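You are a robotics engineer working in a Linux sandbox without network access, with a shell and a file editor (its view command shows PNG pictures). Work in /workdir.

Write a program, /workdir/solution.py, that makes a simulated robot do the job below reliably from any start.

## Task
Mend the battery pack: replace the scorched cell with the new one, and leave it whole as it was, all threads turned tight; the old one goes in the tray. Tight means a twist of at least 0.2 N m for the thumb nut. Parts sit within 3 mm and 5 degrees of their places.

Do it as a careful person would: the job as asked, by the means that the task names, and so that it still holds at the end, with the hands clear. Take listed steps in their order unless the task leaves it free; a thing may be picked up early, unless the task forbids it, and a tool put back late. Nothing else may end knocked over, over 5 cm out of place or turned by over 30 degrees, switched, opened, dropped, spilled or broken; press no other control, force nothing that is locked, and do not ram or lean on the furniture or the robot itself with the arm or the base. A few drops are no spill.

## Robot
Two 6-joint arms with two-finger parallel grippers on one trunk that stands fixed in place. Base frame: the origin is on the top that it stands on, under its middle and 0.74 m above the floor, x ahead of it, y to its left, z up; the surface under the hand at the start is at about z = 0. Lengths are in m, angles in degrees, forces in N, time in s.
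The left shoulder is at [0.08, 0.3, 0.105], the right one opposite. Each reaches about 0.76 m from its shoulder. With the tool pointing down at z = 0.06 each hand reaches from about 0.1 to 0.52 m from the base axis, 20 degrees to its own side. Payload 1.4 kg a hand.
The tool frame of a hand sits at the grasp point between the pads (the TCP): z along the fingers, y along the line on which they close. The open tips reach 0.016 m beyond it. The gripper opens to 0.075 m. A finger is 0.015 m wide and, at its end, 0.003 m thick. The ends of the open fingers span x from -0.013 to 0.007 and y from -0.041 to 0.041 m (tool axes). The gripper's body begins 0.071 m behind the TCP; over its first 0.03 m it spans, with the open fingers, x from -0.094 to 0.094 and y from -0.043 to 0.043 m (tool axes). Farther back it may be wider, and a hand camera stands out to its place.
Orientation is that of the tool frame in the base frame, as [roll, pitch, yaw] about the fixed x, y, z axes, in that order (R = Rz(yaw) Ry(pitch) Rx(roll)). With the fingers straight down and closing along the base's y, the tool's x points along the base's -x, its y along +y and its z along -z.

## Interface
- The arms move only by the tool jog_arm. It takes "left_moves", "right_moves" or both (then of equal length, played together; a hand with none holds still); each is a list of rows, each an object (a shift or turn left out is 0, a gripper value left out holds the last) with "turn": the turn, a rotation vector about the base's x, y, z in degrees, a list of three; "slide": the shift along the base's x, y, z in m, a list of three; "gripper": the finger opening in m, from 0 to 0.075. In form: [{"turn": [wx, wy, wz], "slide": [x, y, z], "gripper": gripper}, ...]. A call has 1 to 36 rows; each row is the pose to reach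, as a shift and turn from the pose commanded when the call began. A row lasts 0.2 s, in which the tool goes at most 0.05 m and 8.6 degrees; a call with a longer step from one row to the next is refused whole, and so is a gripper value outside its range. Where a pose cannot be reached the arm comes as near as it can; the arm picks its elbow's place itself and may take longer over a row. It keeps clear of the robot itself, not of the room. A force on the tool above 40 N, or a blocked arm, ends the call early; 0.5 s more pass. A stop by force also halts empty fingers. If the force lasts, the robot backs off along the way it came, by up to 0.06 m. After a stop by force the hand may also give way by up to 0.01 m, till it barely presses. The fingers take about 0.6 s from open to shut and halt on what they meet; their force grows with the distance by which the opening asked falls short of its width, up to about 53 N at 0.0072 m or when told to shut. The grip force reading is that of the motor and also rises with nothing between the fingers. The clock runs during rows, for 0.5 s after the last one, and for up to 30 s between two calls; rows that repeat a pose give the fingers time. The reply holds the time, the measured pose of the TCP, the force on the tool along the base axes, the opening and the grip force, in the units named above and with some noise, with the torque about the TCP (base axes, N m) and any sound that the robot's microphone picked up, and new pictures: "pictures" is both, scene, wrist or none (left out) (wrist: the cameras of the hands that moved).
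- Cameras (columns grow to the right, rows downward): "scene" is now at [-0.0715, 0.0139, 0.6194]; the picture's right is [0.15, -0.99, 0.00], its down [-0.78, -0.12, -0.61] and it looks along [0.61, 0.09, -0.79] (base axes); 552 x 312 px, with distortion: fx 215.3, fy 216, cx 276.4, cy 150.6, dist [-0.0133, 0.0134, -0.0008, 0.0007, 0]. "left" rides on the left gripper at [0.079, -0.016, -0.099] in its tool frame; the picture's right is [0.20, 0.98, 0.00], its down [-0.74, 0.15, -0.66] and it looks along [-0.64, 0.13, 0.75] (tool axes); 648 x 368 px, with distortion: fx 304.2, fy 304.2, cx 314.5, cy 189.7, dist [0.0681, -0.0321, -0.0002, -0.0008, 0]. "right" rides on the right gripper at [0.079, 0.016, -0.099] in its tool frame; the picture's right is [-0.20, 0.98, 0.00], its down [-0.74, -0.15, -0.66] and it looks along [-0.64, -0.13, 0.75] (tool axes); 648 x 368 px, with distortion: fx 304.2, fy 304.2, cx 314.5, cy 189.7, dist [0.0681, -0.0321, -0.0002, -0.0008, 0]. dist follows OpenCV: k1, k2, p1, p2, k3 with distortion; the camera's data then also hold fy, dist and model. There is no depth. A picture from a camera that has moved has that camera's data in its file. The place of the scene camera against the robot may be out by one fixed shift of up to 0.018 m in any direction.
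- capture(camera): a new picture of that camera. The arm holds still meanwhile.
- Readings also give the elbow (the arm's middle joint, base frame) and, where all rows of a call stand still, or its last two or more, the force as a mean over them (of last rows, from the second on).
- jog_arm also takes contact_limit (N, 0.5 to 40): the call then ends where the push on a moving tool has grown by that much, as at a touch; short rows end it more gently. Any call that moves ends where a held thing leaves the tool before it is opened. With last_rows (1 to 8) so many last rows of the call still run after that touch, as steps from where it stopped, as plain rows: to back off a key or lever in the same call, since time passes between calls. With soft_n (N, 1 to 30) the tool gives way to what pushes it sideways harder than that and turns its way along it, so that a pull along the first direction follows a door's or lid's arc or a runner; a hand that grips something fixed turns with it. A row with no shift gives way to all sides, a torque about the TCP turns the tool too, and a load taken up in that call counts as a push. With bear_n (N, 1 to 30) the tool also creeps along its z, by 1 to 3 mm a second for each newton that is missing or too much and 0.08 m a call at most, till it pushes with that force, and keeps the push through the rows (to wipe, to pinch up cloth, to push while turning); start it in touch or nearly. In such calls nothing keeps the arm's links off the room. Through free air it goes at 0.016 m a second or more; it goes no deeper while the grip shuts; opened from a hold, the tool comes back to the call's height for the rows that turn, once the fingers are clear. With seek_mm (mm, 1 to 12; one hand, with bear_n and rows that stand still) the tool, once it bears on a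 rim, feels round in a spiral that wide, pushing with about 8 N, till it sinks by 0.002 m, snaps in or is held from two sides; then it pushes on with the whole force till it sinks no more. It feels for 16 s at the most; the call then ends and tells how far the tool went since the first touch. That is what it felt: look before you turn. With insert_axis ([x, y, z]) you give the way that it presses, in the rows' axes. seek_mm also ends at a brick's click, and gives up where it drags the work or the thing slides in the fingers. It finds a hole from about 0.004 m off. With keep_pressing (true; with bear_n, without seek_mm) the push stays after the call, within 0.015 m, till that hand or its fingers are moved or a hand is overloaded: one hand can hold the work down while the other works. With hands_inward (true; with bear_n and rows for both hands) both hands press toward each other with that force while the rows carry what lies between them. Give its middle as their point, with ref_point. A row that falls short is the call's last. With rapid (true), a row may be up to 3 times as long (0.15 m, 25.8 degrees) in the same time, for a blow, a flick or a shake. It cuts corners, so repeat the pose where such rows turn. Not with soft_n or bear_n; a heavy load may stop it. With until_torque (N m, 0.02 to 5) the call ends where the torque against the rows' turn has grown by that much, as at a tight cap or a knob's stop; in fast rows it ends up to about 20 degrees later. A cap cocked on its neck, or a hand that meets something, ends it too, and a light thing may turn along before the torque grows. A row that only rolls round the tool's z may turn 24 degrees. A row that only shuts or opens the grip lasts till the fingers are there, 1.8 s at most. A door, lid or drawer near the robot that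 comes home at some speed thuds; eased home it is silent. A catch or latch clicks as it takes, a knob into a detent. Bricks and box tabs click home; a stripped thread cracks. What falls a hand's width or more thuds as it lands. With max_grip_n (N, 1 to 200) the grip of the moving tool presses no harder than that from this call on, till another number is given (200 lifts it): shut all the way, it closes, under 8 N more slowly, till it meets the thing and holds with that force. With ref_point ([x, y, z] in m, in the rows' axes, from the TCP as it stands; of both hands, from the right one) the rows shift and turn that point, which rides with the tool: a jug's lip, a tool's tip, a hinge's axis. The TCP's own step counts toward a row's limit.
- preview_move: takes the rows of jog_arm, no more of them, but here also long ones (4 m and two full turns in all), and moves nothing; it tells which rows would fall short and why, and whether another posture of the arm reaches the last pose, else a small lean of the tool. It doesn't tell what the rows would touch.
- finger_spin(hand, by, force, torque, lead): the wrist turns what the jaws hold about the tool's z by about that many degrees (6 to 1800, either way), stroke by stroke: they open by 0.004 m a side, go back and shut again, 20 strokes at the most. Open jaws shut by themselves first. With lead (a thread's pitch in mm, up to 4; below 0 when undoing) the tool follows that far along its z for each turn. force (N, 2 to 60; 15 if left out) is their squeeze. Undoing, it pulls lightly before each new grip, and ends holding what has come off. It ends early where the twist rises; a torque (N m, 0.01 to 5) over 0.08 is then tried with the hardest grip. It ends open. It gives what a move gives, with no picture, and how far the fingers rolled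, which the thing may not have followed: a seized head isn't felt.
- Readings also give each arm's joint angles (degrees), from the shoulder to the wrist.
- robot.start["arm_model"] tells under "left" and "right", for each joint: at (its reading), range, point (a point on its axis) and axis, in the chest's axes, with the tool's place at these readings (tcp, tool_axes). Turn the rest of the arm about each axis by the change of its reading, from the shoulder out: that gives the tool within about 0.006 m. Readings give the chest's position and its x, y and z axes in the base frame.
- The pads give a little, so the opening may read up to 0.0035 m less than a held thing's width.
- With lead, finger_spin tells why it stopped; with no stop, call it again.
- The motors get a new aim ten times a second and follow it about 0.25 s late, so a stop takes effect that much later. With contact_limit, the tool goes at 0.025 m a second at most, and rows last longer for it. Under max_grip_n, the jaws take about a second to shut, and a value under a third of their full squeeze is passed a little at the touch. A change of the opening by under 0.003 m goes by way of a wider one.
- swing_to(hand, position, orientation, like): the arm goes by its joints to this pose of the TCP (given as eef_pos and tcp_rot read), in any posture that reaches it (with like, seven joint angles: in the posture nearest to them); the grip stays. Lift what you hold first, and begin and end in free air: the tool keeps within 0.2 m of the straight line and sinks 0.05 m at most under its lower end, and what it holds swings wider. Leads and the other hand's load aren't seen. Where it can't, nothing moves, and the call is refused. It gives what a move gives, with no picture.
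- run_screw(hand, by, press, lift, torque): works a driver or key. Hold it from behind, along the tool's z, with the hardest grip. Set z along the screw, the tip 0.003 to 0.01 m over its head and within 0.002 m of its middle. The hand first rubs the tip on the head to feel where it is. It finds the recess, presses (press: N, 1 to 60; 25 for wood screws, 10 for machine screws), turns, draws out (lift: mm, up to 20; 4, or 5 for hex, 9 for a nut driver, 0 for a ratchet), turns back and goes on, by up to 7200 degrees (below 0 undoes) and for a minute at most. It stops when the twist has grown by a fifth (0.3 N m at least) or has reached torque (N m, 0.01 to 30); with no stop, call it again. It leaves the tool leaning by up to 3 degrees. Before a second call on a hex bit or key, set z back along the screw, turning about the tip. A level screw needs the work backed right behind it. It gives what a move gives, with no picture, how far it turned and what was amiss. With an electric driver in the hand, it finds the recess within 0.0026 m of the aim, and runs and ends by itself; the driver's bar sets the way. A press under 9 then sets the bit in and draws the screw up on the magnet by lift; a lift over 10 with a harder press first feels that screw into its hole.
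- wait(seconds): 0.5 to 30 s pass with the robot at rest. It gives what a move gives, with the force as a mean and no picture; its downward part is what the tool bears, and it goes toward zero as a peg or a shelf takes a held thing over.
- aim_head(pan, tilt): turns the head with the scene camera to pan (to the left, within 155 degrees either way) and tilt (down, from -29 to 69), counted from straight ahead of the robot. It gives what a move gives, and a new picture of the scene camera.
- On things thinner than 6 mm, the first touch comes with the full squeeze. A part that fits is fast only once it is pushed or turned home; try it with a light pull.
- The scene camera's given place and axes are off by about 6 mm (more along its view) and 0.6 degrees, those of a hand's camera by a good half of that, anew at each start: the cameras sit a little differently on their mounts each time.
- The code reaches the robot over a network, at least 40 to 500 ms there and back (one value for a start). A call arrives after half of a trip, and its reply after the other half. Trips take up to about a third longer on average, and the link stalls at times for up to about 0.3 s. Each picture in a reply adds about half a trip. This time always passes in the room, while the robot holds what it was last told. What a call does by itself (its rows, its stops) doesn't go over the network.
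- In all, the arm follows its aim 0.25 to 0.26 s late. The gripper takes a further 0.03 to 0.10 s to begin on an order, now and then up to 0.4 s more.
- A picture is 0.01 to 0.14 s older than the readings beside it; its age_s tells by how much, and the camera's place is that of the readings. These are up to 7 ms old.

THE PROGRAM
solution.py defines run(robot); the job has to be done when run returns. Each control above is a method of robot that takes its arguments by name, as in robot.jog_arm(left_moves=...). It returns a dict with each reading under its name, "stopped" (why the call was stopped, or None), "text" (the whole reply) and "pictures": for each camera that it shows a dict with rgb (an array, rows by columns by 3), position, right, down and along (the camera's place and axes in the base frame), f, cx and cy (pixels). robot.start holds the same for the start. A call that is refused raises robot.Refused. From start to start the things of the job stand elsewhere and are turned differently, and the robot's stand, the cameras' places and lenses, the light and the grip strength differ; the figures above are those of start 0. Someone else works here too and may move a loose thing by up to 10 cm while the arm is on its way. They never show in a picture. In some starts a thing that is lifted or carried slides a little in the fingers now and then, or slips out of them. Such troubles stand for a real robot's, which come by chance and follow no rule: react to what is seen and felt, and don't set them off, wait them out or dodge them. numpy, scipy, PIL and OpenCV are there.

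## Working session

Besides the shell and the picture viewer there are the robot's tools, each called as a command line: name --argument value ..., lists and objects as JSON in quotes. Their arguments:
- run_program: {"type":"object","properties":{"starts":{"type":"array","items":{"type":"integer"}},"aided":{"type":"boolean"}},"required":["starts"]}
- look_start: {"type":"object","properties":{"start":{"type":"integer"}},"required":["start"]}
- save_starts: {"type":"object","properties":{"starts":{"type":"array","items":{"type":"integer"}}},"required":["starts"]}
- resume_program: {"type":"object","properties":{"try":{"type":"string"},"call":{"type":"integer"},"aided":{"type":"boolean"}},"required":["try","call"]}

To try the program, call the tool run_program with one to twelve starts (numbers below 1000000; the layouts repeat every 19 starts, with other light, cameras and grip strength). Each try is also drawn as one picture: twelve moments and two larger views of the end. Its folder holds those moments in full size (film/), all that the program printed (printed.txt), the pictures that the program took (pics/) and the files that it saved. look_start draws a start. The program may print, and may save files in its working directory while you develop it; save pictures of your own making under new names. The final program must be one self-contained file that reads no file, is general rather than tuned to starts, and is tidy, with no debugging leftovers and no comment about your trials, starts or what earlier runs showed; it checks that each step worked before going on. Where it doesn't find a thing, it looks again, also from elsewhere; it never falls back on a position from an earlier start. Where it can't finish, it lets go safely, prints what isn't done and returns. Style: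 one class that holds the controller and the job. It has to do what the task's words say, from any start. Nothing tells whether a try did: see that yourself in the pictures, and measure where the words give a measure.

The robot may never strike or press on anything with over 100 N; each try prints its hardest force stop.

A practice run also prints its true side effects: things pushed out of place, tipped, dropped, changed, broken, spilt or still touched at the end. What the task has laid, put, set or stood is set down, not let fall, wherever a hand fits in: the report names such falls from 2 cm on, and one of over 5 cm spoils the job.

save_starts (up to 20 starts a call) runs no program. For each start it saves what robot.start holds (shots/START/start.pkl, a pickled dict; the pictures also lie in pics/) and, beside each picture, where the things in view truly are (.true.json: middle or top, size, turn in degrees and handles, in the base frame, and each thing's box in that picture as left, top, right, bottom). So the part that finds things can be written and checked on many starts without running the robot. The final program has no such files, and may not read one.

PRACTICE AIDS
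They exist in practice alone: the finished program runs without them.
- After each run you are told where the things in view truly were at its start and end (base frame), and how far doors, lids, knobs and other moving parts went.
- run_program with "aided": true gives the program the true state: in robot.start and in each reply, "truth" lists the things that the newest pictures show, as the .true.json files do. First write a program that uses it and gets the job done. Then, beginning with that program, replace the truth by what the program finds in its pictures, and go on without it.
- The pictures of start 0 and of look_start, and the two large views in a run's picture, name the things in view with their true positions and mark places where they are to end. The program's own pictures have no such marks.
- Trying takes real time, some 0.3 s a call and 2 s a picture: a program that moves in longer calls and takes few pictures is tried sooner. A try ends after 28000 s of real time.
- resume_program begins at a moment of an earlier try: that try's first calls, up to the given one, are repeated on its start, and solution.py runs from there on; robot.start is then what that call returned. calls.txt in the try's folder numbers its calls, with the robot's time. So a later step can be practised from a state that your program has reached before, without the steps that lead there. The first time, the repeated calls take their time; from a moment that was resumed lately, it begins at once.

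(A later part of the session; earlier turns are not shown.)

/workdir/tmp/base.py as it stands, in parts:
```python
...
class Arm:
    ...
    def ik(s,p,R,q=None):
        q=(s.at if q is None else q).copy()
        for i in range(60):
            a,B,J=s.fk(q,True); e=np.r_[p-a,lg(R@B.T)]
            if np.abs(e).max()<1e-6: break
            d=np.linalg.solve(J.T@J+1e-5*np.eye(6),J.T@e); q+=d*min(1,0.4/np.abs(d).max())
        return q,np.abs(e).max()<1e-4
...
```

```bash
cd /workdir; cat > src/geom.py <<'E'
import cv2
import numpy as np
from scipy import ndimage
from scipy.spatial.transform import Rotation
from types import SimpleNamespace as Record

MM = 0.001
X, Y, Z = np.eye(3)


# ---------------------------------------------------------------- rigid motions

def rotation(vector):
    return cv2.Rodrigues(np.asarray(vector, float))[0]


def rotvec(matrix):
    return Rotation.from_matrix(matrix[:3, :3]).as_rotvec()


def pose(place=(0, 0, 0), turn=None):
    result = np.eye(4)
    result[:3, 3] = place
    if turn is not None:
        result[:3, :3] = turn
    return result


def inverse(frame):
    return pose(-frame[:3, :3].T @ frame[:3, 3], frame[:3, :3].T)


def apply(frame, points):
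    return np.asarray(points) @ frame[:3, :3].T + frame[:3, 3]


def nudged(frame, step):
    """The frame shifted by step[:3] and turned about its own origin by step[3:]."""
    return pose(frame[:3, 3] + step[:3], rotation(step[3:]) @ frame[:3, :3])


def difference(goal, frame):
    """The step that takes frame to goal."""
    return np.r_[goal[:3, 3] - frame[:3, 3], rotvec(goal[:3, :3] @ frame[:3, :3].T)]


def flat(x, y, yaw=0.0, z=0.0):
    return pose((x, y, z), rotation(Z * yaw))


def heading(frame):
    return np.arctan2(frame[1, 0], frame[0, 0])


def spread(*sizes):
    """Standard deviations of a pose, given in mm (three) and degrees (three)."""
    return np.r_[np.array(sizes[:3]) * MM, np.radians(sizes[3:])]
E
cat > src/model.py <<'E'


# ---------------------------------------------------------------- what the parts look like

TABLE, BLACK, METAL, GREEN, TEAL, ORANGE, RED, BROWN, WOOD, SLEEVE = range(10)
# Per paint: log brightness, log red/green and log blue/green, all against the grey bench.
PAINT = np.array([[0, 0, 0], [-1.1, 0, 0], [0, 0, 0], [-0.75, -0.8, -0.5], [-0.6, -0.95, -0.05],
                  [-0.35, 0.7, -0.75], [-0.5, 1.15, -0.1], [-1.0, 0.3, -0.35], [0, 0.25, -0.5],
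                  [-0.7, -0.6, -0.1]])
LEEWAY = np.array([[0.5, 0.15, 0.15], [0.55, 0.2, 0.2], [0.6, 0.15, 0.15], [0.6, 0.3, 0.25],
                   [0.6, 0.4, 0.2], [0.6, 0.25, 0.35], [0.6, 0.35, 0.25], [0.5, 0.25, 0.25],
                   [0.5, 0.15, 0.25], [0.6, 0.7, 0.3]])


def block(x, y, length, width, foot, top, paint):
    return [x * MM, y * MM, length * MM / 2, width * MM / 2, foot * MM, top * MM, paint, 0]


def rod(x, y, diameter, foot, top, paint):
    return [x * MM, y * MM, diameter * MM / 2, diameter * MM / 2, foot * MM, top * MM, paint, 1]
E
cat > src/vision.py <<'E'


# ---------------------------------------------------------------- fitting shapes to pictures

def develop(picture, frame):
    """A picture freed of distortion and colour cast, with its camera's frame."""
    lens = np.array([[picture["f"], 0, picture["cx"]],
                     [0, picture.get("fy", picture["f"]), picture["cy"]], [0, 0, 1]])
    height, width = picture["rgb"].shape[:2]
    maps = cv2.initUndistortRectifyMap(lens, np.asarray(picture.get("dist", np.zeros(5)), float),
                                       None, lens, (width, height), cv2.CV_32FC1)
    rgb = cv2.remap(picture["rgb"].astype(np.float32), *maps, cv2.INTER_CUBIC).clip(0) + 8
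    seen = (maps[0] > 1) & (maps[0] < width - 2) & (maps[1] > 1) & (maps[1] < height - 2)
    pixels = rgb[::4, ::4][seen[::4, ::4]]
    light = pixels.mean(1)
    pixels = pixels[(light > np.percentile(light, 35)) & (np.ptp(pixels, axis=1) < 0.4 * light)]
    rgb /= np.median(pixels, axis=0)
    return Record(rgb=rgb, tone=tones(cv2.GaussianBlur(rgb, (0, 0), 0.7)), lens=lens, seen=seen,
                  frame=frame)


def tones(rgb):
    return np.log(np.stack([rgb.mean(-1), rgb[..., 0] / rgb[..., 1], rgb[..., 2] / rgb[..., 1]], -1))


def likeness(tone, paint):
    return np.exp(-0.5 * (((tone - PAINT[paint]) / LEEWAY[paint]) ** 2).sum(-1))


def project(view, points):
    local = apply(inverse(view.frame), points)
    depth = np.maximum(local[..., 2:], 0.005)
    return local[..., :2] / depth * np.diag(view.lens)[:2] + view.lens[:2, 2]


def rays(view, pixels):
    plane = (np.asarray(pixels) - view.lens[:2, 2]) / np.diag(view.lens)[:2]
    return np.concatenate([plane, np.ones_like(plane[..., :1])], -1) @ view.frame[:3, :3].T


def on_level(view, pixels, height):
    way = rays(view, pixels)
    return view.frame[:3, 3] + way * (height - view.frame[2, 3]) / np.minimum(way[..., 2:], -1e-3)


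def sample(image, pixels):
    grid = pixels.reshape(-1, 2).T[::-1]
    layers = image.reshape(*image.shape[:2], -1)
    values = [ndimage.map_coordinates(layers[..., k], grid, np.float32, order=1)
              for k in range(layers.shape[2])]
    return np.stack(values, -1).reshape(*pixels.shape[:-1], *image.shape[2:])


def visible(view, pixels):
    index = np.rint(pixels).astype(int)
    inside = index.clip(0, np.array(view.seen.shape[::-1]) - 1)
    return view.seen[inside[..., 1], inside[..., 0]] & (index == inside).all(-1)


def cast(view, bodies, pixels):
    """Depth, paint and body number of what the pixels would show of (shape, frame) bodies."""
    depth = np.full(len(pixels), 9.0)
    paint, owner = np.full(len(pixels), TABLE), np.full(len(pixels), -1)
    for number, (shape, frame) in enumerate(bodies):
        eye = apply(inverse(frame), view.frame[:3, 3])
        way = (rays(view, pixels) @ frame[:3, :3])[:, None] + 1e-12
        start = eye[:2] - shape[:, :2]
        sides = (np.stack([-shape[:, 2:4], shape[:, 2:4]]) - start)[:, None] / way[..., :2]
        enter, leave = sides.min(0).max(-1), sides.max(0).min(-1)
        square = (way[..., :2] ** 2).sum(-1)
        middle = -(way[..., :2] * start).sum(-1) / square
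        chord = middle ** 2 - ((start ** 2).sum(-1) - shape[:, 2] ** 2) / square
        half = np.where(chord > 0, np.sqrt(np.abs(chord)), -1)
        enter = np.where(shape[:, 7] > 0, middle - half, enter)
        leave = np.where(shape[:, 7] > 0, middle + half, leave)
        levels = (shape[:, 4:6].T - eye[2])[:, None] / way[..., 2]
        enter, leave = np.maximum(enter, levels.min(0)), np.minimum(leave, levels.max(0))
        enter = np.where((enter < leave) & (enter > 0), enter, 9.0)
        nearer = enter.min(1) < depth
        depth[nearer] = enter.min(1)[nearer]
        paint[nearer] = shape[enter.argmin(1), 6][nearer]
        owner[nearer] = number
    return depth, paint, owner


def outline(shape, eye, step):
    """Points on the edges of a shape, their directions and their solids, in the shape's frame."""
    points, ways, solids = [], [], []
    for number, (x, y, a, b, foot, top, _, is_round) in enumerate(shape):
        lines = []
        if is_round:
            angle = np.linspace(0, 2 * np.pi, max(10, int(2 * np.pi * a / step)), endpoint=False)
            ring = np.stack([np.cos(angle), np.sin(angle), 0 * angle], -1)
            for level in (foot, top):
                points.append(ring * a + [x, y, level])
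                ways.append(np.cross(Z, ring))
            offset = eye[:2] - [x, y]
            half = np.arccos(min(1, a / max(np.hypot(*offset), 1e-6)))
            corners = [(x + a * np.cos(t), y + a * np.sin(t))
                       for t in np.arctan2(offset[1], offset[0]) + np.array([-half, half])]
        else:
            corners = [(x - a, y - b), (x + a, y - b), (x + a, y + b), (x - a, y + b)]
            lines = [((*corners[k - 1], level), (*corners[k], level))
                     for k in range(4) for level in (foot, top)[top - foot < MM:]]
        for begin, end in np.array(lines + [((*c, foot), (*c, top)) for c in corners]):
            length = np.linalg.norm(end - begin)
            margin = min(2 * MM, length / 4)
            along = np.linspace(margin, length - margin, int(length / step))
            points.append(begin + along[:, None] * (end - begin) / length)
            ways.append(np.tile((end - begin) / length, (len(along), 1)))
        solids += [number] * (sum(map(len, points)) - len(solids))
    return np.vstack(points), np.vstack(ways), np.array(solids)


def normals(view, points, ways):
    pixels = project(view, points)
    along = project(view, points + ways * 1e-4) - pixels
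    along /= np.linalg.norm(along, axis=1, keepdims=True) + 1e-12
    return pixels, along[:, ::-1] * [1, -1]


def borders(view, shape, frame, others):
    """The visible borders between two paints: points, directions and the paints at both sides."""
    eye = apply(inverse(frame), view.frame[:3, 3])
    step = 3.5 * np.linalg.norm(eye - [0, 0, shape[:, 5].max()]) / view.lens[0, 0]
    points, ways, solids = outline(shape, eye, step)
    pixels, across = normals(view, apply(frame, points), ways @ frame[:3, :3].T)
    keep = visible(view, pixels + 3 * across) & visible(view, pixels - 3 * across)
    points, ways, solids, pixels, across = (a[keep] for a in (points, ways, solids, pixels, across))
    probes = pixels + np.array([-2.5, -0.3, 0.3, 2.5])[:, None, None] * across
    depth, paint, owner = (a.reshape(4, -1) for a in
                           cast(view, [(shape, frame)] + list(others), probes.reshape(-1, 2)))
    own = apply(inverse(view.frame) @ frame, points)[:, 2]
    touch = (np.abs(depth - own) < 0.025 * own) & (paint == shape[solids, 6]) & (owner == 0)
    keep = ((touch[1] | touch[2]) & (depth[1:3].min(0) > 0.975 * own) & (paint[1] != paint[2])
            & (paint[0] == paint[1]) & (paint[2] == paint[3]))
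    return Record(points=points[keep], ways=ways[keep], paints=paint[1:3, keep], solids=solids[keep])


def match(view, pixels, across, paints, reach):
    """Per border point: how far off the likeliest edge lies, in pixels, and how sure that is."""
    offsets = np.arange(-reach - 3, reach + 4.0)
    line = pixels[:, None] + offsets[:, None] * across[:, None]
    along = (across[:, ::-1] * [1, -1])[:, None]
    profile = sum(sample(view.rgb, line + k * along) for k in (-1, 0, 1)) / 3 + 1e-3
    tone = tones(profile)
    colour = np.exp(np.stack([PAINT[:, 1], 0 * PAINT[:, 1], PAINT[:, 2]], -1))
    colour *= (np.exp(PAINT[:, 0]) / colour.mean(1))[:, None]
    change = colour[paints[1]] - colour[paints[0]]
    grey = np.isin(paints, (TABLE, METAL)).all(0)
    change[grey] = 1
    change /= np.linalg.norm(change, axis=1, keepdims=True)
    slope = ((profile[:, 4:-2] - profile[:, 2:-4]) * change[:, None]).sum(-1)
    slope[grey] = np.abs(slope[grey])
    peak = np.zeros(slope.shape, bool)
    peak[:, 1:-1] = (slope[:, 1:-1] >= slope[:, :-2]) & (slope[:, 1:-1] > slope[:, 2:])
    strength = np.maximum(slope, 0) ** 2
    sides = (likeness(tone[:, 1:-5], paints[0][:, None]) + 0.05) \
        * (likeness(tone[:, 5:-1], paints[1][:, None]) + 0.05)
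    clear = visible(view, line[:, 1:-5]) & visible(view, line[:, 5:-1])
    score = peak * clear * strength / (strength + 0.12 ** 2) * sides ** 0.5
    best = (score * np.exp(-0.7 * (offsets[3:-3] / reach) ** 2)).argmax(1).clip(1, 2 * reach - 1)
    row = np.arange(len(best))
    before, at, after = (slope[row, best + k] for k in (-1, 0, 1))
    fine = (0.5 * (before - after) / np.minimum(before - 2 * at + after, -1e-6)).clip(-0.5, 0.5)
    return best - reach + fine, score[row, best]


def fit(view, shape, guess, doubt, others=(), reaches=(9, 6, 4, 3, 2), start=None, edges=None):
    """Moves a shape from a guess, as far as the doubt allows, till its edges meet the picture's."""
    frame = guess if start is None else start
    belief = np.diag(doubt ** -2.0) if doubt.ndim == 1 else np.linalg.inv(doubt)
    result = Record(frame=frame, support=0.0, count=0, certainty=np.zeros((6, 6)))
    for reach in reaches:
        found = edges or borders(view, shape, frame, others)
        if len(found.points) < 8:
            break
        pixels, across = normals(view, apply(frame, found.points), found.ways @ frame[:3, :3].T)
        offset, sure = match(view, pixels, across, found.paints, reach)
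        goal = pixels + offset[:, None] * across
        for tolerance in (1.5, 1.0, 0.7, 0.6):
            now = project(view, apply(frame, found.points))
            miss = ((goal - now) * across).sum(1)
            slopes = np.stack([((project(view, apply(nudged(frame, 1e-5 * e), found.points)) - now)
                                * across).sum(1) / 1e-5 for e in np.eye(6)], 1)
            weight = sure * (1 - (miss / (tolerance * reach + 0.3)).clip(-1, 1) ** 2) ** 2 \
                / (0.4 * reach + 0.4) ** 2
            certainty = slopes.T @ (weight[:, None] * slopes)
            frame = nudged(frame, np.linalg.solve(
                certainty + belief, slopes.T @ (weight * miss) + belief @ difference(guess, frame)))
        good = (sure > 0.15) & (np.abs(miss) < 1)
        result = Record(frame=frame, support=good.mean(), count=good.sum(), certainty=certainty,
                        edges=found, goal=goal, across=across, sure=sure, miss=miss)
    return result


def search(view, shape, guess, span, turns=(0,), others=()):
    """The place on the level near a guess where the shape's paints match best, and that match."""
    best, place = -1.0, guess
    size = np.linalg.norm(guess[:3, 3] - view.frame[:3, 3]) / view.lens[0, 0]
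    blurred = cv2.GaussianBlur(view.tone, (0, 0), 1.0)
    maps = {}
    for turn in turns:
        frame = nudged(guess, np.r_[0, 0, 0, Z * turn])
        corners = project(view, apply(frame, outline(shape, Z, 0.004)[0]))
        low, high = corners.min(0) - 5, corners.max(0) + 5
        pixels = low + np.random.default_rng(0).random((1500, 2)) * (high - low)
        depth, paint, owner = cast(view, [(shape, frame)] + list(others), pixels)
        points = view.frame[:3, 3] + rays(view, pixels) * depth[:, None]
        points[owner < 0] = on_level(view, pixels[owner < 0], 0)
        groups = [np.nonzero((paint == p) & (owner <= 0))[0][:60] for p in range(len(PAINT))]
        centre = np.zeros(3)
        for reach, step in ((span, max(4 * size, span / 12)), (max(4 * size, span / 12), 1.5 * size)):
            axis = np.arange(-np.ceil(reach / step), np.ceil(reach / step) + 1) * step
            shifts = centre + np.stack(np.meshgrid(axis, axis, [0]), -1).reshape(-1, 3)
            total, weight = 0, 0
            for p, group in enumerate(groups):
                if len(group) < 3:
                    continue
                if p not in maps:
                    maps[p] = np.where(view.seen, likeness(blurred, p), 0.25)
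                at = project(view, points[group] + shifts[:, None])
                value = np.where(visible(view, at), sample(maps[p], at), 0.25)
                total, weight = total + value.mean(1) * len(group) ** 0.5, weight + len(group) ** 0.5
            score = total / max(weight, 1) + np.zeros(len(shifts))
            centre = shifts[score.argmax()]
        if score.max() > best:
            best, place = score.max(), nudged(frame, np.r_[centre, 0, 0, 0])
    return place, best
E
cat > src/shapes.py <<'E'


SLOTS = (np.arange(6) - 2.5) * 23
POSTS = (-82, 82)
BASE = [block(0, 0, 196, 52, 0, 6, BLACK), block(0, 0, 142, 26, 6, 24, BLACK),
        block(-95, 0, 4, 44, 6, 6.2, RED)] \
    + [rod(x, 0, 12, 6, 61, METAL) for x in POSTS] + [rod(x, 0, 5, 61, 94, METAL) for x in POSTS]
SPACER = [block(0, 0, 182, 27, 61, 73, ORANGE)]
BOARD = [block(0, 0, 182, 27, 73, 76, GREEN), block(0, 3, 37, 16, 76, 85, BLACK),
         block(-57.5, 3, 12, 12, 76, 84, RED), block(57.5, 3, 12, 12, 76, 84, BLACK),
         rod(-57.5, 3, 5, 84, 85, METAL), rod(57.5, 3, 5, 84, 85, METAL),
         block(-23, -9.5, 32, 5, 76, 76.2, METAL), block(23, -9.5, 32, 5, 76, 76.2, METAL)] \
    + [block(x, y, 5, 4, 76, 77, BLACK) for x in (-33, 33) for y in (-1, 7)]
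NUTS = [rod(x, 0, 25, 79, 91, METAL) for x in POSTS]
CELLS = [rod(x, 0, 18, 6, 71, SLEEVE) for x in SLOTS]
E
cat > tmp/dev.py <<'E'
import pickle,sys,time
for f in ('geom','model','vision','shapes'): exec(open(f'/workdir/src/{f}.py').read())
def camframe(p): return pose(p['position'],Rotation.from_matrix(np.c_[p['right'],p['down'],p['along']]).as_matrix())
def toolframe(r,h): return pose(r[h+'_eef_pos'],Rotation.from_euler('xyz',r[h+'_tcp_rot'],degrees=True).as_matrix())
def draw(view,res,sc=2,crop=None):
    im=(np.clip(view.rgb*0.6,0,1)**0.8*255).astype(np.uint8)[:,:,::-1].copy(); im[~view.seen]=(im[~view.seen]*0.7+[50,0,0]).astype(np.uint8)
    im=cv2.resize(im,None,fx=sc,fy=sc,interpolation=cv2.INTER_CUBIC)
    for r in res:
        if not hasattr(r,'edges'): continue
        px=project(view,apply(r.frame,r.edges.points))
        for p,s,m in zip(px,r.sure,r.miss):
            c=(0,255,255) if s>0.15 and abs(m)<1 else (255,0,255)
            cv2.circle(im,(int(((p[0]+.5)*sc-.5)*8),int(((p[1]+.5)*sc-.5)*8)),6,c,-1,cv2.LINE_AA,3)
    return im[::-1,::-1]
def grid(ims,cols,out='/workdir/tmp/m.png'):
    H=max(i.shape[0] for i in ims);W=max(i.shape[1] for i in ims)
    ims=[cv2.copyMakeBorder(np.ascontiguousarray(i),0,H-i.shape[0],0,W-i.shape[1],0) for i in ims]
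    while len(ims)%cols: ims.append(np.zeros_like(ims[0]))
    cv2.imwrite(out,np.vstack([np.hstack(ims[i:i+cols]) for i in range(0,len(ims),cols)]))
np.set_printoptions(precision=2,suppress=True,linewidth=170)
def show(d): return np.r_[d[:3]*1000,np.degrees(d[3:])].round(2)
E
cat > tmp/t1.py <<'E'
exec(open('/workdir/tmp/dev.py').read())
L=pickle.load(open('runs/004_start16/log.pkl','rb'))
shape=np.array(BASE+SPACER+BOARD+NUTS+CELLS)
truth=flat(0.2934,-0.2333,np.radians(-94))
FA=np.array([[-90,-2,-68],[-2.9,0.1,15.7],[7,0,16],[7,-2.8,16],[6,-24,-47],[6,-24,-68],[-90,-24,-68]])*MM
FB=np.array([[-90,2,-68],[-2.9,0.1,15.7],[7,0,16],[7,2.8,16],[7,26,-52],[7,26,-62],[-90,26,-68],[7,2,-62]])*MM
CA=np.array([[x,y,z] for x in(10,-50) for y in(-24,38) for z in(-63,-70)])*MM
ims=[];out=[]
for i in (2,3,4,5,6,7,8,10,11,12,13,14,54):
    r=L[i][2];p=r['pictures']['right']; v=develop(p,camframe(p)); T=toolframe(r,'right')@pose([.0044,.0022,-.0049])
    m=np.zeros(v.seen.shape,np.uint8);g=r['right_finger_gap']/2
    for F,s in((FA,-1),(FB,1),(CA,-1)):
        cv2.fillConvexPoly(m,cv2.convexHull(project(v,apply(T,F+[0,s*g,0])).astype(np.int32)),1)
    v.seen&=cv2.dilate(m,np.ones((5,5)))==0
    t=time.time()
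    s,sc=search(v,shape,truth,0.03,np.radians([-4,0,4])); t1=time.time()
    f=fit(v,shape,truth,spread(20,20,20,6,6,6),start=s)
    print(i,round(sc,2),show(difference(s,truth))[[0,1,5]],show(difference(f.frame,truth)),round(f.support,2),f.count,round(t1-t,2),round(time.time()-t1,2))
    out.append((i,v,f))
    if i in(2,5,8,13): ims.append(draw(v,[f],1.5))
grid(ims,2)
pickle.dump(out,open('tmp/fits.pkl','wb'))
E
python3 tmp/t1.py
```

```text
Traceback (most recent call last):
  File "/workdir/tmp/t1.py", line 16, in <module>
    s,sc=search(v,shape,truth,0.03,np.radians([-4,0,4])); t1=time.time()
         ~~~~~~^^^^^^^^^^^^^^^^^^^^^^^^^^^^^^^^^^^^^^^^^
  File "<string>", line 205, in search
  File "<string>", line 104, in outline
TypeError: slice indices must be integers or None or have an __index__ method
```

View /workdir/tmp/m.png

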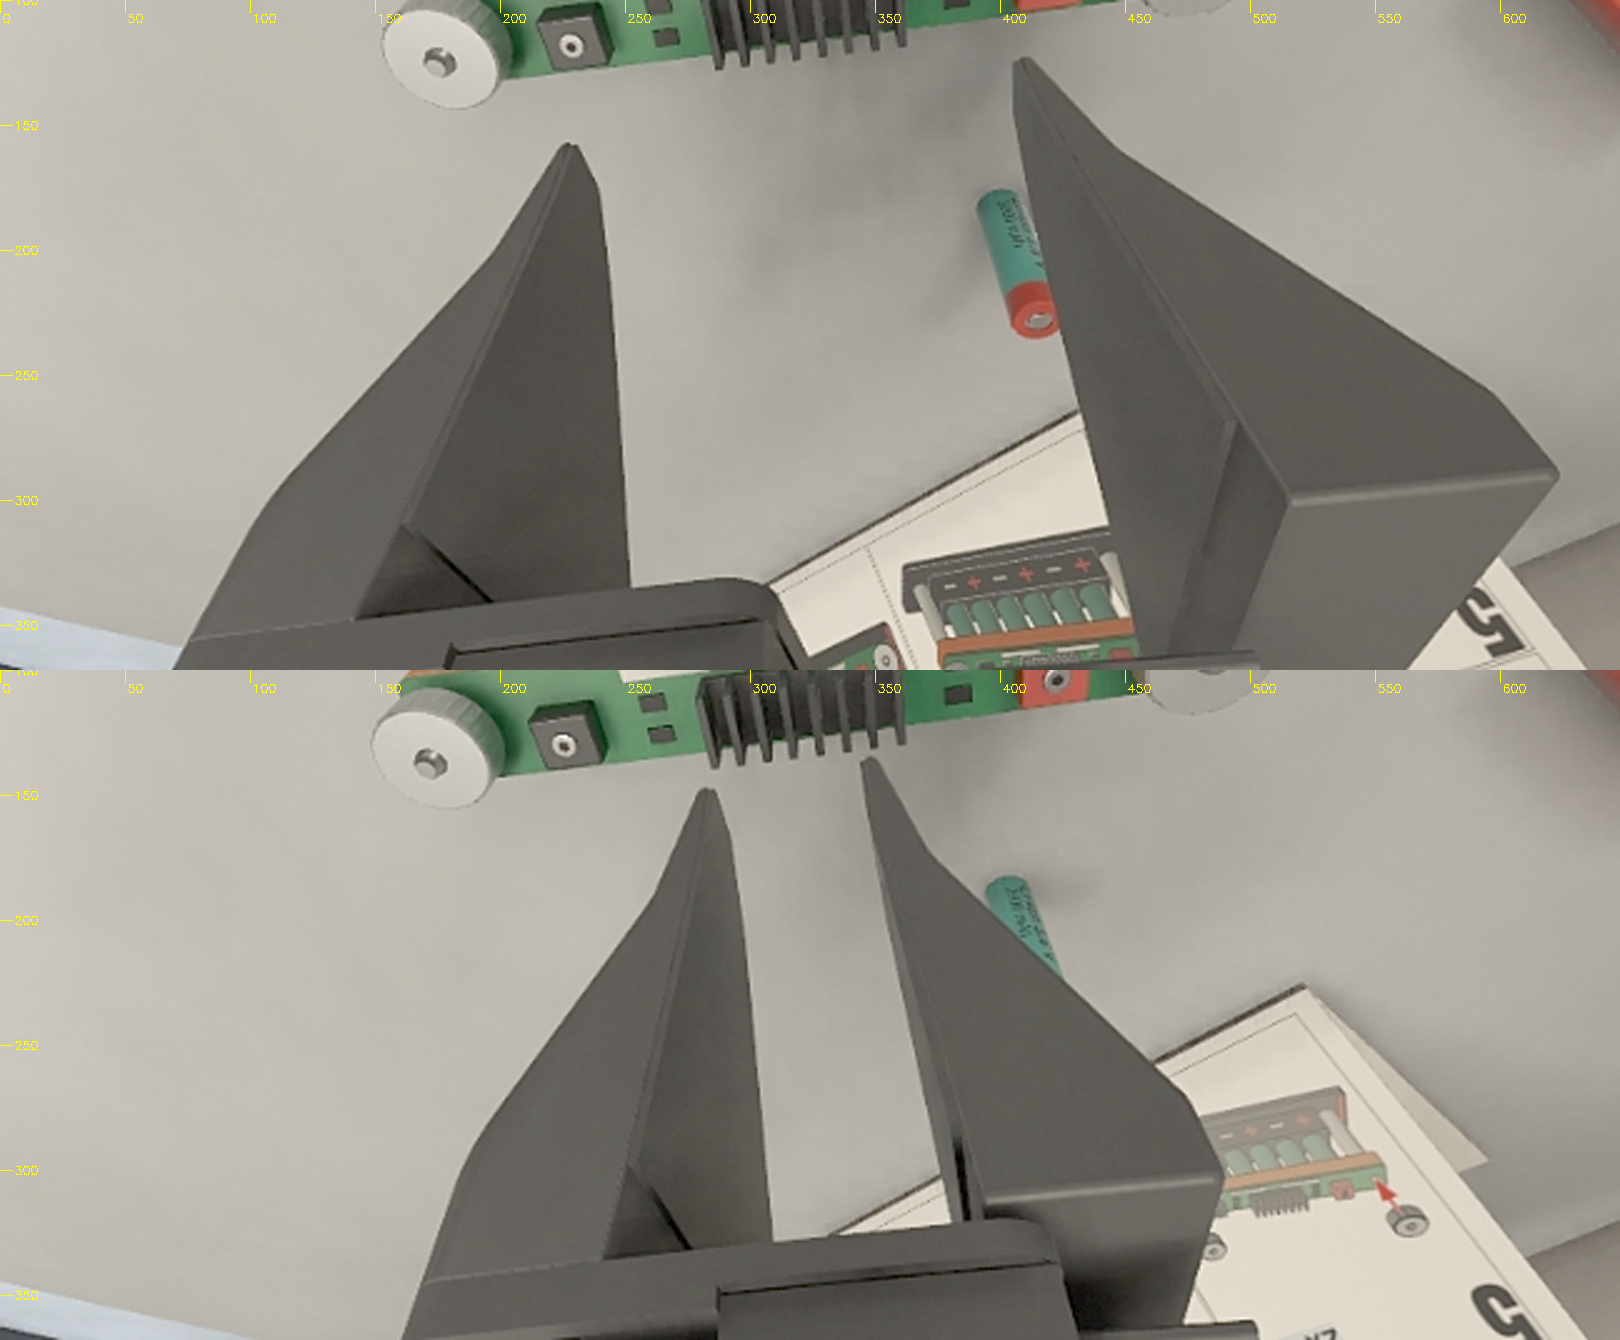

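```bash
cd /workdir; sed -i 's/for k in range(4) for level in (foot, top)\[top - foot < MM:\]\]/for k in range(4) for level in ((top,) if top - foot < MM else (foot, top))]/' src/vision.py; python3 tmp/t1.py
```

```text
2 0.61 [ 0.    6.89 -4.  ] [ 0.17  6.22  2.87 -0.38 -1.66 -3.48] 0.68 579 0.14 0.45
3 0.59 [ 1.35  7.18 -4.  ] [ 0.68  5.11  3.67 -0.66 -1.48 -3.71] 0.68 547 0.13 0.38
4 0.64 [-1.17  5.08 -4.  ] [ 0.01  4.77  2.64 -0.1  -1.68 -3.64] 0.66 687 0.13 0.49
5 0.61 [-8.71  7.88 -4.  ] [-7.51  9.46  0.81  0.47 -1.11 -3.43] 0.73 660 0.13 0.43
6 0.52 [ 3.17  0.79 -4.  ] [ 5.23 -0.3   0.34 -0.35 -1.41 -3.31] 0.68 552 0.13 0.4
7 0.46 [ 3.31 21.09  0.  ] [-0.62 16.21  0.52 -0.67 -1.35 -3.5 ] 0.57 332 0.12 0.34
8 0.38 [-6.41  0.   -4.  ] [-2.93  1.86  3.38  0.9  -2.14 -3.05] 0.72 359 0.1 0.27
10 0.39 [-11.67 -25.75   4.  ] [-10.1  -24.62   5.39  -0.72   0.67   4.85] 0.08 38 0.1 0.3
11 0.47 [ 2.31  6.   -4.  ] [ 0.15  3.41  3.34 -0.19 -0.72 -3.7 ] 0.65 371 0.12 0.24
12 0.34 [ 2.9   6.88 -4.  ] [-2.14  5.51  2.91 -0.89  0.84 -4.57] 0.4 201 0.14 0.22
13 0.39 [-1.9   4.17 -4.  ] [-8.81  6.11  4.77  1.01 -0.68 -3.53] 0.63 408 0.13 0.24
14 0.34 [ 8.69  0.   -4.  ] [-1.08 -2.6   7.58  0.04 -1.81 -3.17] 0.58 384 0.14 0.25
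54 0.61 [ 0.    5.44 -4.  ] [ 0.56  4.76  2.62 -0.25 -1.65 -3.53] 0.68 619 0.13 0.48
```

```bash
cd /workdir; cat >> tmp/dev.py <<'E'
def bundle(views,frames,build,par,free,iters=4,reaches=(4,3,2,2),others=None):
    """build(par)->shape (or list per view); refine par[free] and the frames"""
    par=dict(par); frames=list(frames)
    for it in range(iters):
        n=len(free); H=np.eye(n)/2.0**2; g=np.zeros(n); fits=[]
        for k,v in enumerate(views):
            sh=np.array(build(par,k)); f=fit(v,sh,frames[k],spread(10,10,10,5,5,5),reaches=(reaches[it],)*2,others=others[k] if others else ()); frames[k]=f.frame; fits.append(f)
            if f.count<30: continue
            e=f.edges; S=sh[e.solids]
            c=np.c_[S[:,:2],S[:,4]]; h=np.c_[S[:,2:4],S[:,5]-S[:,4]]; u=(e.points-c)/h
            now=project(v,apply(f.frame,e.points)); miss=((f.goal-now)*f.across).sum(1)
            Jp=[]
            for name in free:
                q=dict(par); q[name]+=0.01; S=np.array(build(q,k))[e.solids]
                pts=np.c_[S[:,:2],S[:,4]]+u*np.c_[S[:,2:4],S[:,5]-S[:,4]]
                Jp.append(((project(v,apply(f.frame,pts))-now)*f.across).sum(1)/0.01)
            Jp=np.array(Jp).T
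            Jf=np.stack([((project(v,apply(nudged(f.frame,1e-5*d),e.points))-now)*f.across).sum(1)/1e-5 for d in np.eye(6)],1)
            w=f.sure*(1-(miss/(reaches[it]+0.3)).clip(-1,1)**2)**2
            A=Jf.T@(w[:,None]*Jf)+np.eye(6)*1e2; B=Jf.T@(w[:,None]*Jp)
            H+=Jp.T@(w[:,None]*Jp)-B.T@np.linalg.solve(A,B); g+=Jp.T@(w*miss)-B.T@np.linalg.solve(A,Jf.T@(w*miss))
        d=np.linalg.solve(H,g)
        for name,x in zip(free,d): par[name]+=x
        print('it',it,'support',np.round([f.support for f in fits],2))
    sd=np.sqrt(np.diag(np.linalg.inv(H)))
    print(', '.join(f'{n}={par[n]:.2f}({s:.2f})' for n,s in zip(free,sd)))
    return par,fits
E
cat > tmp/t2.py <<'E'
exec(open('/workdir/tmp/dev.py').read())
F=[f for f in pickle.load(open('tmp/fits.pkl','rb')) if f[0] not in (10,)]
par=dict(bl=196,bw=52,by=0,bt=6,b0=0,kl=142,kw=26,kt=24,rx=-95,rl=4,rw=44,pd=12,sd=5,st=94,sl=182,sw=27,s0=61,s1=73,g1=76,gl=182,gw=27,hy=3,hl=37,hw=16,ht=85,tx=57.5,ty=3,tw=12,tt=84,wd=5,wt=85,mx=23,my=-9.5,ml=32,mw=5,cx=33,cy0=-1,cy1=7,cl=5,cw=4,nd=25,n0=79,n1=91,px=82,cd=18,cp=23)
def build(p,k):
    globals().update(p); P=(-px,px)
    return [block(0,by,bl,bw,b0,bt,BLACK),block(0,0,kl,kw,bt,kt,BLACK),block(rx,0,rl,rw,bt,bt+.2,RED)]+[rod(x,0,pd,bt,s0,METAL) for x in P]+[rod(x,0,sd,61,st,METAL) for x in P]+[block(0,0,sl,sw,s0,s1,ORANGE),block(0,0,gl,gw,s1,g1,GREEN),block(0,hy,hl,hw,g1,ht,BLACK),block(-tx,ty,tw,tw,g1,tt,RED),block(tx,ty,tw,tw,g1,tt,BLACK),rod(-tx,ty,wd,tt,wt,METAL),rod(tx,ty,wd,tt,wt,METAL),block(-mx,my,ml,mw,g1,g1+.2,METAL),block(mx,my,ml,mw,g1,g1+.2,METAL)]+[block(x,y,cl,cw,g1,g1+1,BLACK) for x in(-cx,cx) for y in(cy0,cy1)]+[rod(x,0,nd,n0,n1,METAL) for x in P]+[rod((i-2.5)*cp,0,cd,6,71,BROWN if i==3 else TEAL) for i in range(6)]
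free=[k for k in par if k not in('px','s1','sd','st')]
par,fits=bundle([f[1] for f in F],[f[2].frame for f in F],build,par,free,7,(5,4,4,3,3,2,2))
pickle.dump([(f[0],f[1],g) for f,g in zip(F,fits)],open('tmp/fits2.pkl','wb'))
grid([draw(F[k][1],[fits[k]],2.4)[a:b] for k,a,b in((3,400,860),(9,0,520))],1)
E
python3 tmp/t2.py
```

```text
it 0 support [0.68 0.68 0.66 0.72 0.69 0.57 0.71 0.65 0.4  0.6  0.6  0.67]
it 1 support [0.81 0.78 0.8  0.84 0.78 0.56 0.8  0.72 0.44 0.73 0.69 0.79]
it 2 support [0.84 0.79 0.81 0.85 0.81 0.57 0.82 0.74 0.43 0.74 0.69 0.84]
it 3 support [0.86 0.8  0.83 0.87 0.84 0.58 0.84 0.75 0.44 0.73 0.69 0.85]
it 4 support [0.86 0.79 0.85 0.89 0.84 0.57 0.83 0.75 0.45 0.74 0.69 0.86]
it 5 support [0.86 0.8  0.84 0.89 0.84 0.57 0.83 0.76 0.43 0.73 0.68 0.85]
it 6 support [0.86 0.8  0.84 0.89 0.84 0.57 0.84 0.75 0.45 0.74 0.69 0.85]
bl=194.42(0.28), bw=51.61(0.20), by=0.69(0.17), bt=6.14(0.25), b0=-2.19(0.30), kl=144.55(0.95), kw=23.27(1.12), kt=22.61(1.12), rx=-94.03(0.90), rl=4.49(1.79), rw=43.75(0.54), pd=12.78(0.14), sl=178.52(0.27), sw=26.64(0.09), s0=60.22(0.09), g1=74.99(0.14), gl=181.25(0.29), gw=26.64(0.08), hy=3.47(0.13), hl=36.20(0.44), hw=17.62(0.26), ht=85.90(0.36), tx=54.12(0.07), ty=2.46(0.08), tw=12.65(0.10), tt=83.65(0.19), wd=4.93(0.13), wt=85.14(0.26), mx=23.00(0.09), my=-9.02(0.05), ml=32.97(0.17), mw=5.08(0.07), cx=34.67(0.09), cy0=-0.92(0.09), cy1=7.11(0.10), cl=5.91(0.18), cw=4.06(0.12), nd=25.28(0.08), n0=79.71(0.14), n1=89.25(0.12), cd=17.71(0.13), cp=22.99(0.04)
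```

View /workdir/tmp/m.png

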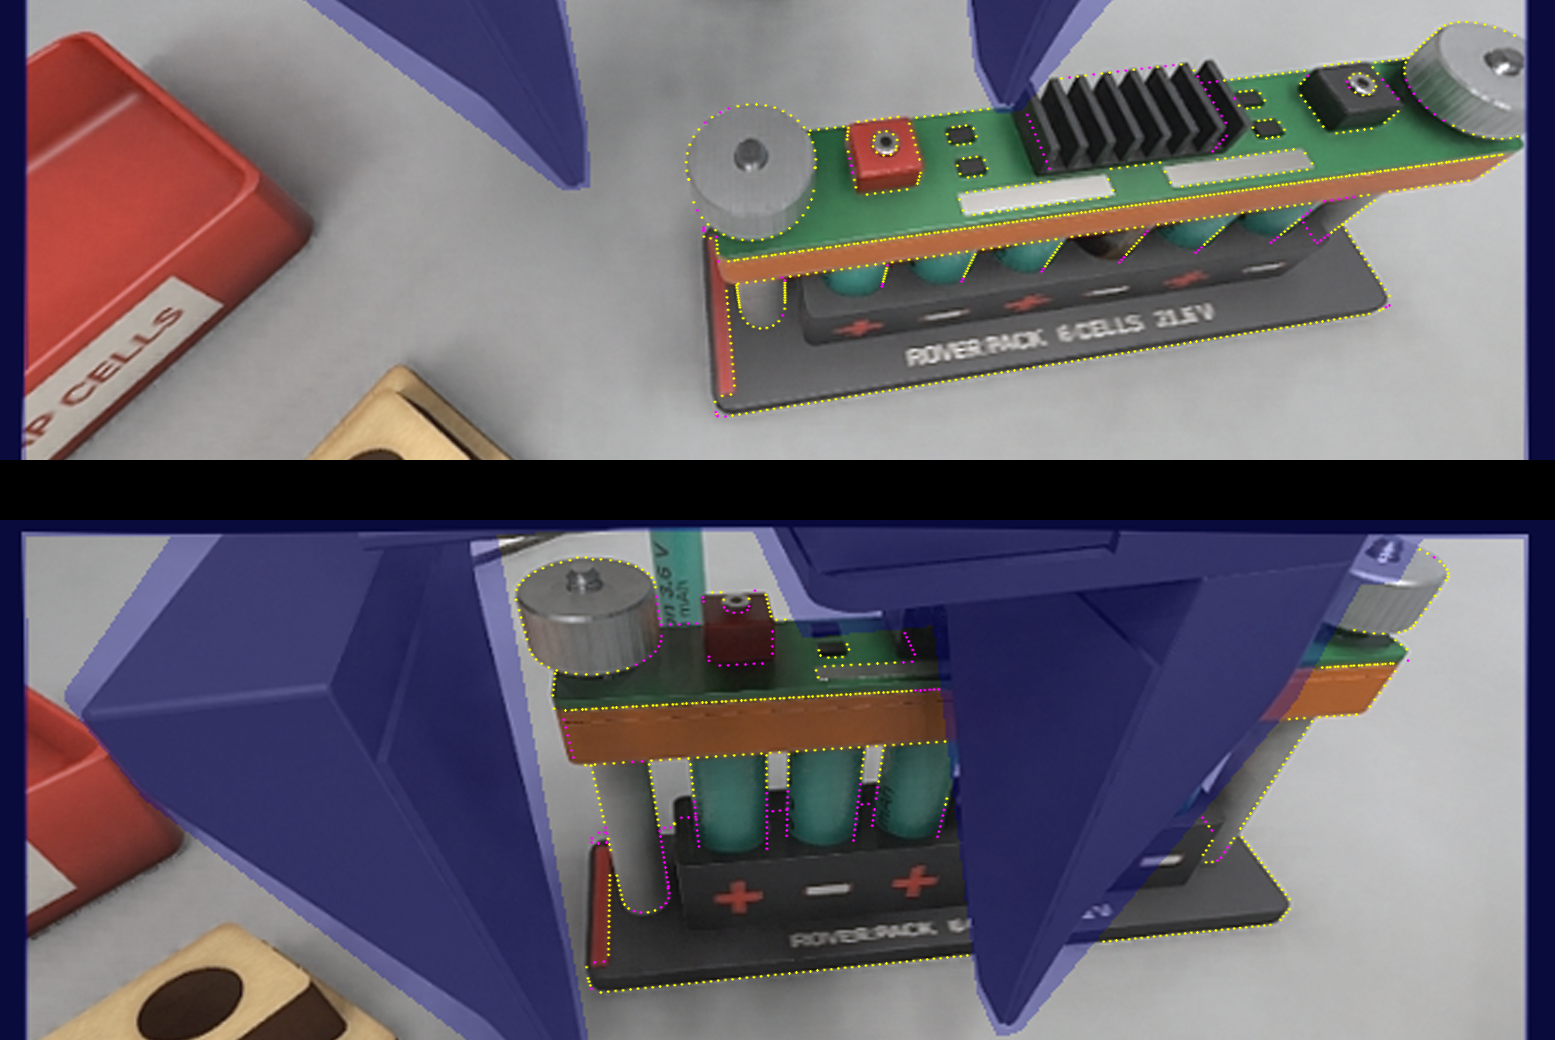

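```bash
cd /workdir; python3 - <<'E'
import re
s=open('src/vision.py').read()
s=s.replace('''    return np.exp(-0.5 * (((tone - PAINT[paint]) / LEEWAY[paint]) ** 2).sum(-1))''','''    off = (tone - PAINT[paint]) / LEEWAY[paint]
    off[..., 0] *= np.where(off[..., 0] < 0, 0.7, 1)
    return np.exp(-0.5 * (off ** 2).sum(-1))''')
s=s.replace('''    strength = np.maximum(slope, 0) ** 2
''','''    strength = (np.maximum(slope, 0) / (0.3 + 0.7 * profile[:, 3:-3].mean(-1).clip(0, 1))) ** 2
''')
open('src/vision.py','w').write(s)
s=open('tmp/t2.py').read()
s=s.replace("par=dict(bl","par=dict(bl",1).replace("def build","par.update(bt=7,kl=145,kw=27,kt=26,rx=-94,pd=12.8,g1=75,hy=3.5,hl=42,hw=17,ht=86,tx=54,ty=2.5,tw=12.6,my=-9,ml=33,cx=34.6,cl=6,n0=79.7,n1=89.5)\ndef build")
s=s.replace("cd,6,71,BROWN","cd,kt,71,BROWN").replace("('px','s1','sd','st')","('px','s1','sd','st','by')")
open('tmp/t2.py','w').write(s)
E
python3 tmp/t2.py | tail -2
cat > tmp/t3.py <<'E'
exec(open('/workdir/tmp/dev.py').read())
sys.path.insert(0,'tmp'); import kin
from scipy.optimize import least_squares
L=pickle.load(open('runs/004_start16/log.pkl','rb')); A=kin.Arm(L[0][2],'right')
F=[f for f in pickle.load(open('tmp/fits2.pkl','rb')) if f[2].support>0.6]
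CAM=pose([0.0789,0.0163,-0.0992],Rotation.from_matrix(np.array([[-0.2035,0.979,0.001],[-0.7383,-0.1527,-0.6569],[-0.643,-0.134,0.754]]).T).as_matrix())
truth=flat(0.2934,-0.2333,np.radians(-94))
D=[]
for i,v,f in F:
    Tr=v.frame@inverse(CAM); q,_=A.ik(Tr[:3,3],Tr[:3,:3])
    Tt=truth@inverse(f.frame)@v.frame@inverse(CAM)@pose([.0044,.0022,-.0049])
    q2,_=A.ik(Tt[:3,3],Tt[:3,:3])
    print(i,np.degrees(q).round(1),'tool err',show(difference(Tt,Tr)),'dq',np.degrees(q2-q).round(2))
E
python3 tmp/t3.py
```

```text
it 6 support [0.89 0.88 0.89 0.92 0.89 0.61 0.9  0.89 0.8  0.87 0.81 0.89]
bl=195.29(0.23), bw=51.75(0.15), bt=5.69(0.20), b0=-0.39(0.24), kl=143.13(0.32), kw=24.68(0.42), kt=29.44(0.18), rx=-93.88(0.11), rl=3.99(0.15), rw=44.07(0.42), pd=12.78(0.10), sl=178.66(0.26), sw=26.69(0.08), s0=60.25(0.07), g1=74.98(0.11), gl=181.32(0.27), gw=26.63(0.07), hy=2.96(0.08), hl=43.83(0.11), hw=16.47(0.14), ht=87.63(0.18), tx=54.12(0.06), ty=2.52(0.07), tw=12.70(0.09), tt=83.60(0.16), wd=4.96(0.12), wt=85.07(0.23), mx=23.00(0.08), my=-9.01(0.05), ml=32.97(0.15), mw=5.08(0.07), cx=34.74(0.08), cy0=-0.91(0.08), cy1=7.10(0.09), cl=6.01(0.16), cw=4.04(0.11), nd=25.23(0.08), n0=79.68(0.13), n1=89.29(0.11), cd=17.99(0.09), cp=23.04(0.03)
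2 [12.8  3.5 95.3 81.3 89.5 16.3] tool err [ 1.21 -3.61  0.15 -0.12  1.92  3.31] dq [-0.39  1.97 -1.79  1.76 -0.23 -3.71]
3 [ 14.5  -2.7 101.3  81.5  89.5  18.4] tool err [ 0.89 -3.8   0.11 -0.25  1.96  3.28] dq [-0.43  1.91 -1.5   1.58 -0.16 -3.72]
4 [ 13.2   2.1 102.7  74.7  89.5  17.4] tool err [ 0.46 -2.26  0.45 -0.2   2.01  3.5 ] dq [-0.08  2.   -1.85  1.89 -0.24 -3.58]
5 [26.7  9.  95.9 74.7 89.3 30.5] tool err [ 3.27 -5.66 -0.37 -1.02  1.67  3.19] dq [-0.68  2.18 -2.19  2.    0.22 -3.86]
6 [ -3.2   0.5 105.4  74.5  89.8   1. ] tool err [0.39 1.03 0.17 0.82 2.05 3.51] dq [ 0.41  1.99 -1.67  1.79 -0.63 -3.12]
7 [ 21.7   1.4 100.   78.7  89.7 -33.6] tool err [  2.66 -15.11  -0.01   0.37   1.81   3.42] dq [-3.22  0.55 -0.41  1.52 -0.86 -6.65]
8 [ 30.4   1.3 100.   78.6  89.8 -55. ] tool err [ 4.65 -2.72 -1.64 -0.8   2.25  3.2 ] dq [-0.9   2.27 -1.8   1.9  -0.35 -4.1 ]
11 [ 18.2 -11.3 111.3  79.7  89.9  22.9] tool err [ 1.82 -3.55 -0.45 -0.48  1.9   3.17] dq [-0.49  2.1  -1.25  1.12 -0.07 -3.66]
12 [ 18.8 -10.2 127.9  61.6  89.9  23.1] tool err [ 2.31 -4.25 -0.18 -0.58  2.04  3.18] dq [-0.69  2.54 -1.69  1.28 -0.07 -3.87]
13 [ 31.3  -3.5 123.6  60.2  89.7  35.2] tool err [ 3.79 -6.51 -0.75 -1.25  1.86  3.12] dq [-1.13  2.49 -1.82  1.58  0.23 -4.25]
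14 [  3.3 -13.3 131.2  61.7  90.1   7.6] tool err [ 1.5   0.74 -0.44  0.29  2.08  3.39] dq [ 0.58  2.59 -1.5   0.98 -0.39 -2.81]
54 [13.1  3.  97.7 79.6 90.  17.4] tool err [ 0.63 -1.98  0.31 -0.23  1.97  3.35] dq [-0.    1.98 -1.81  1.81 -0.15 -3.36]
```

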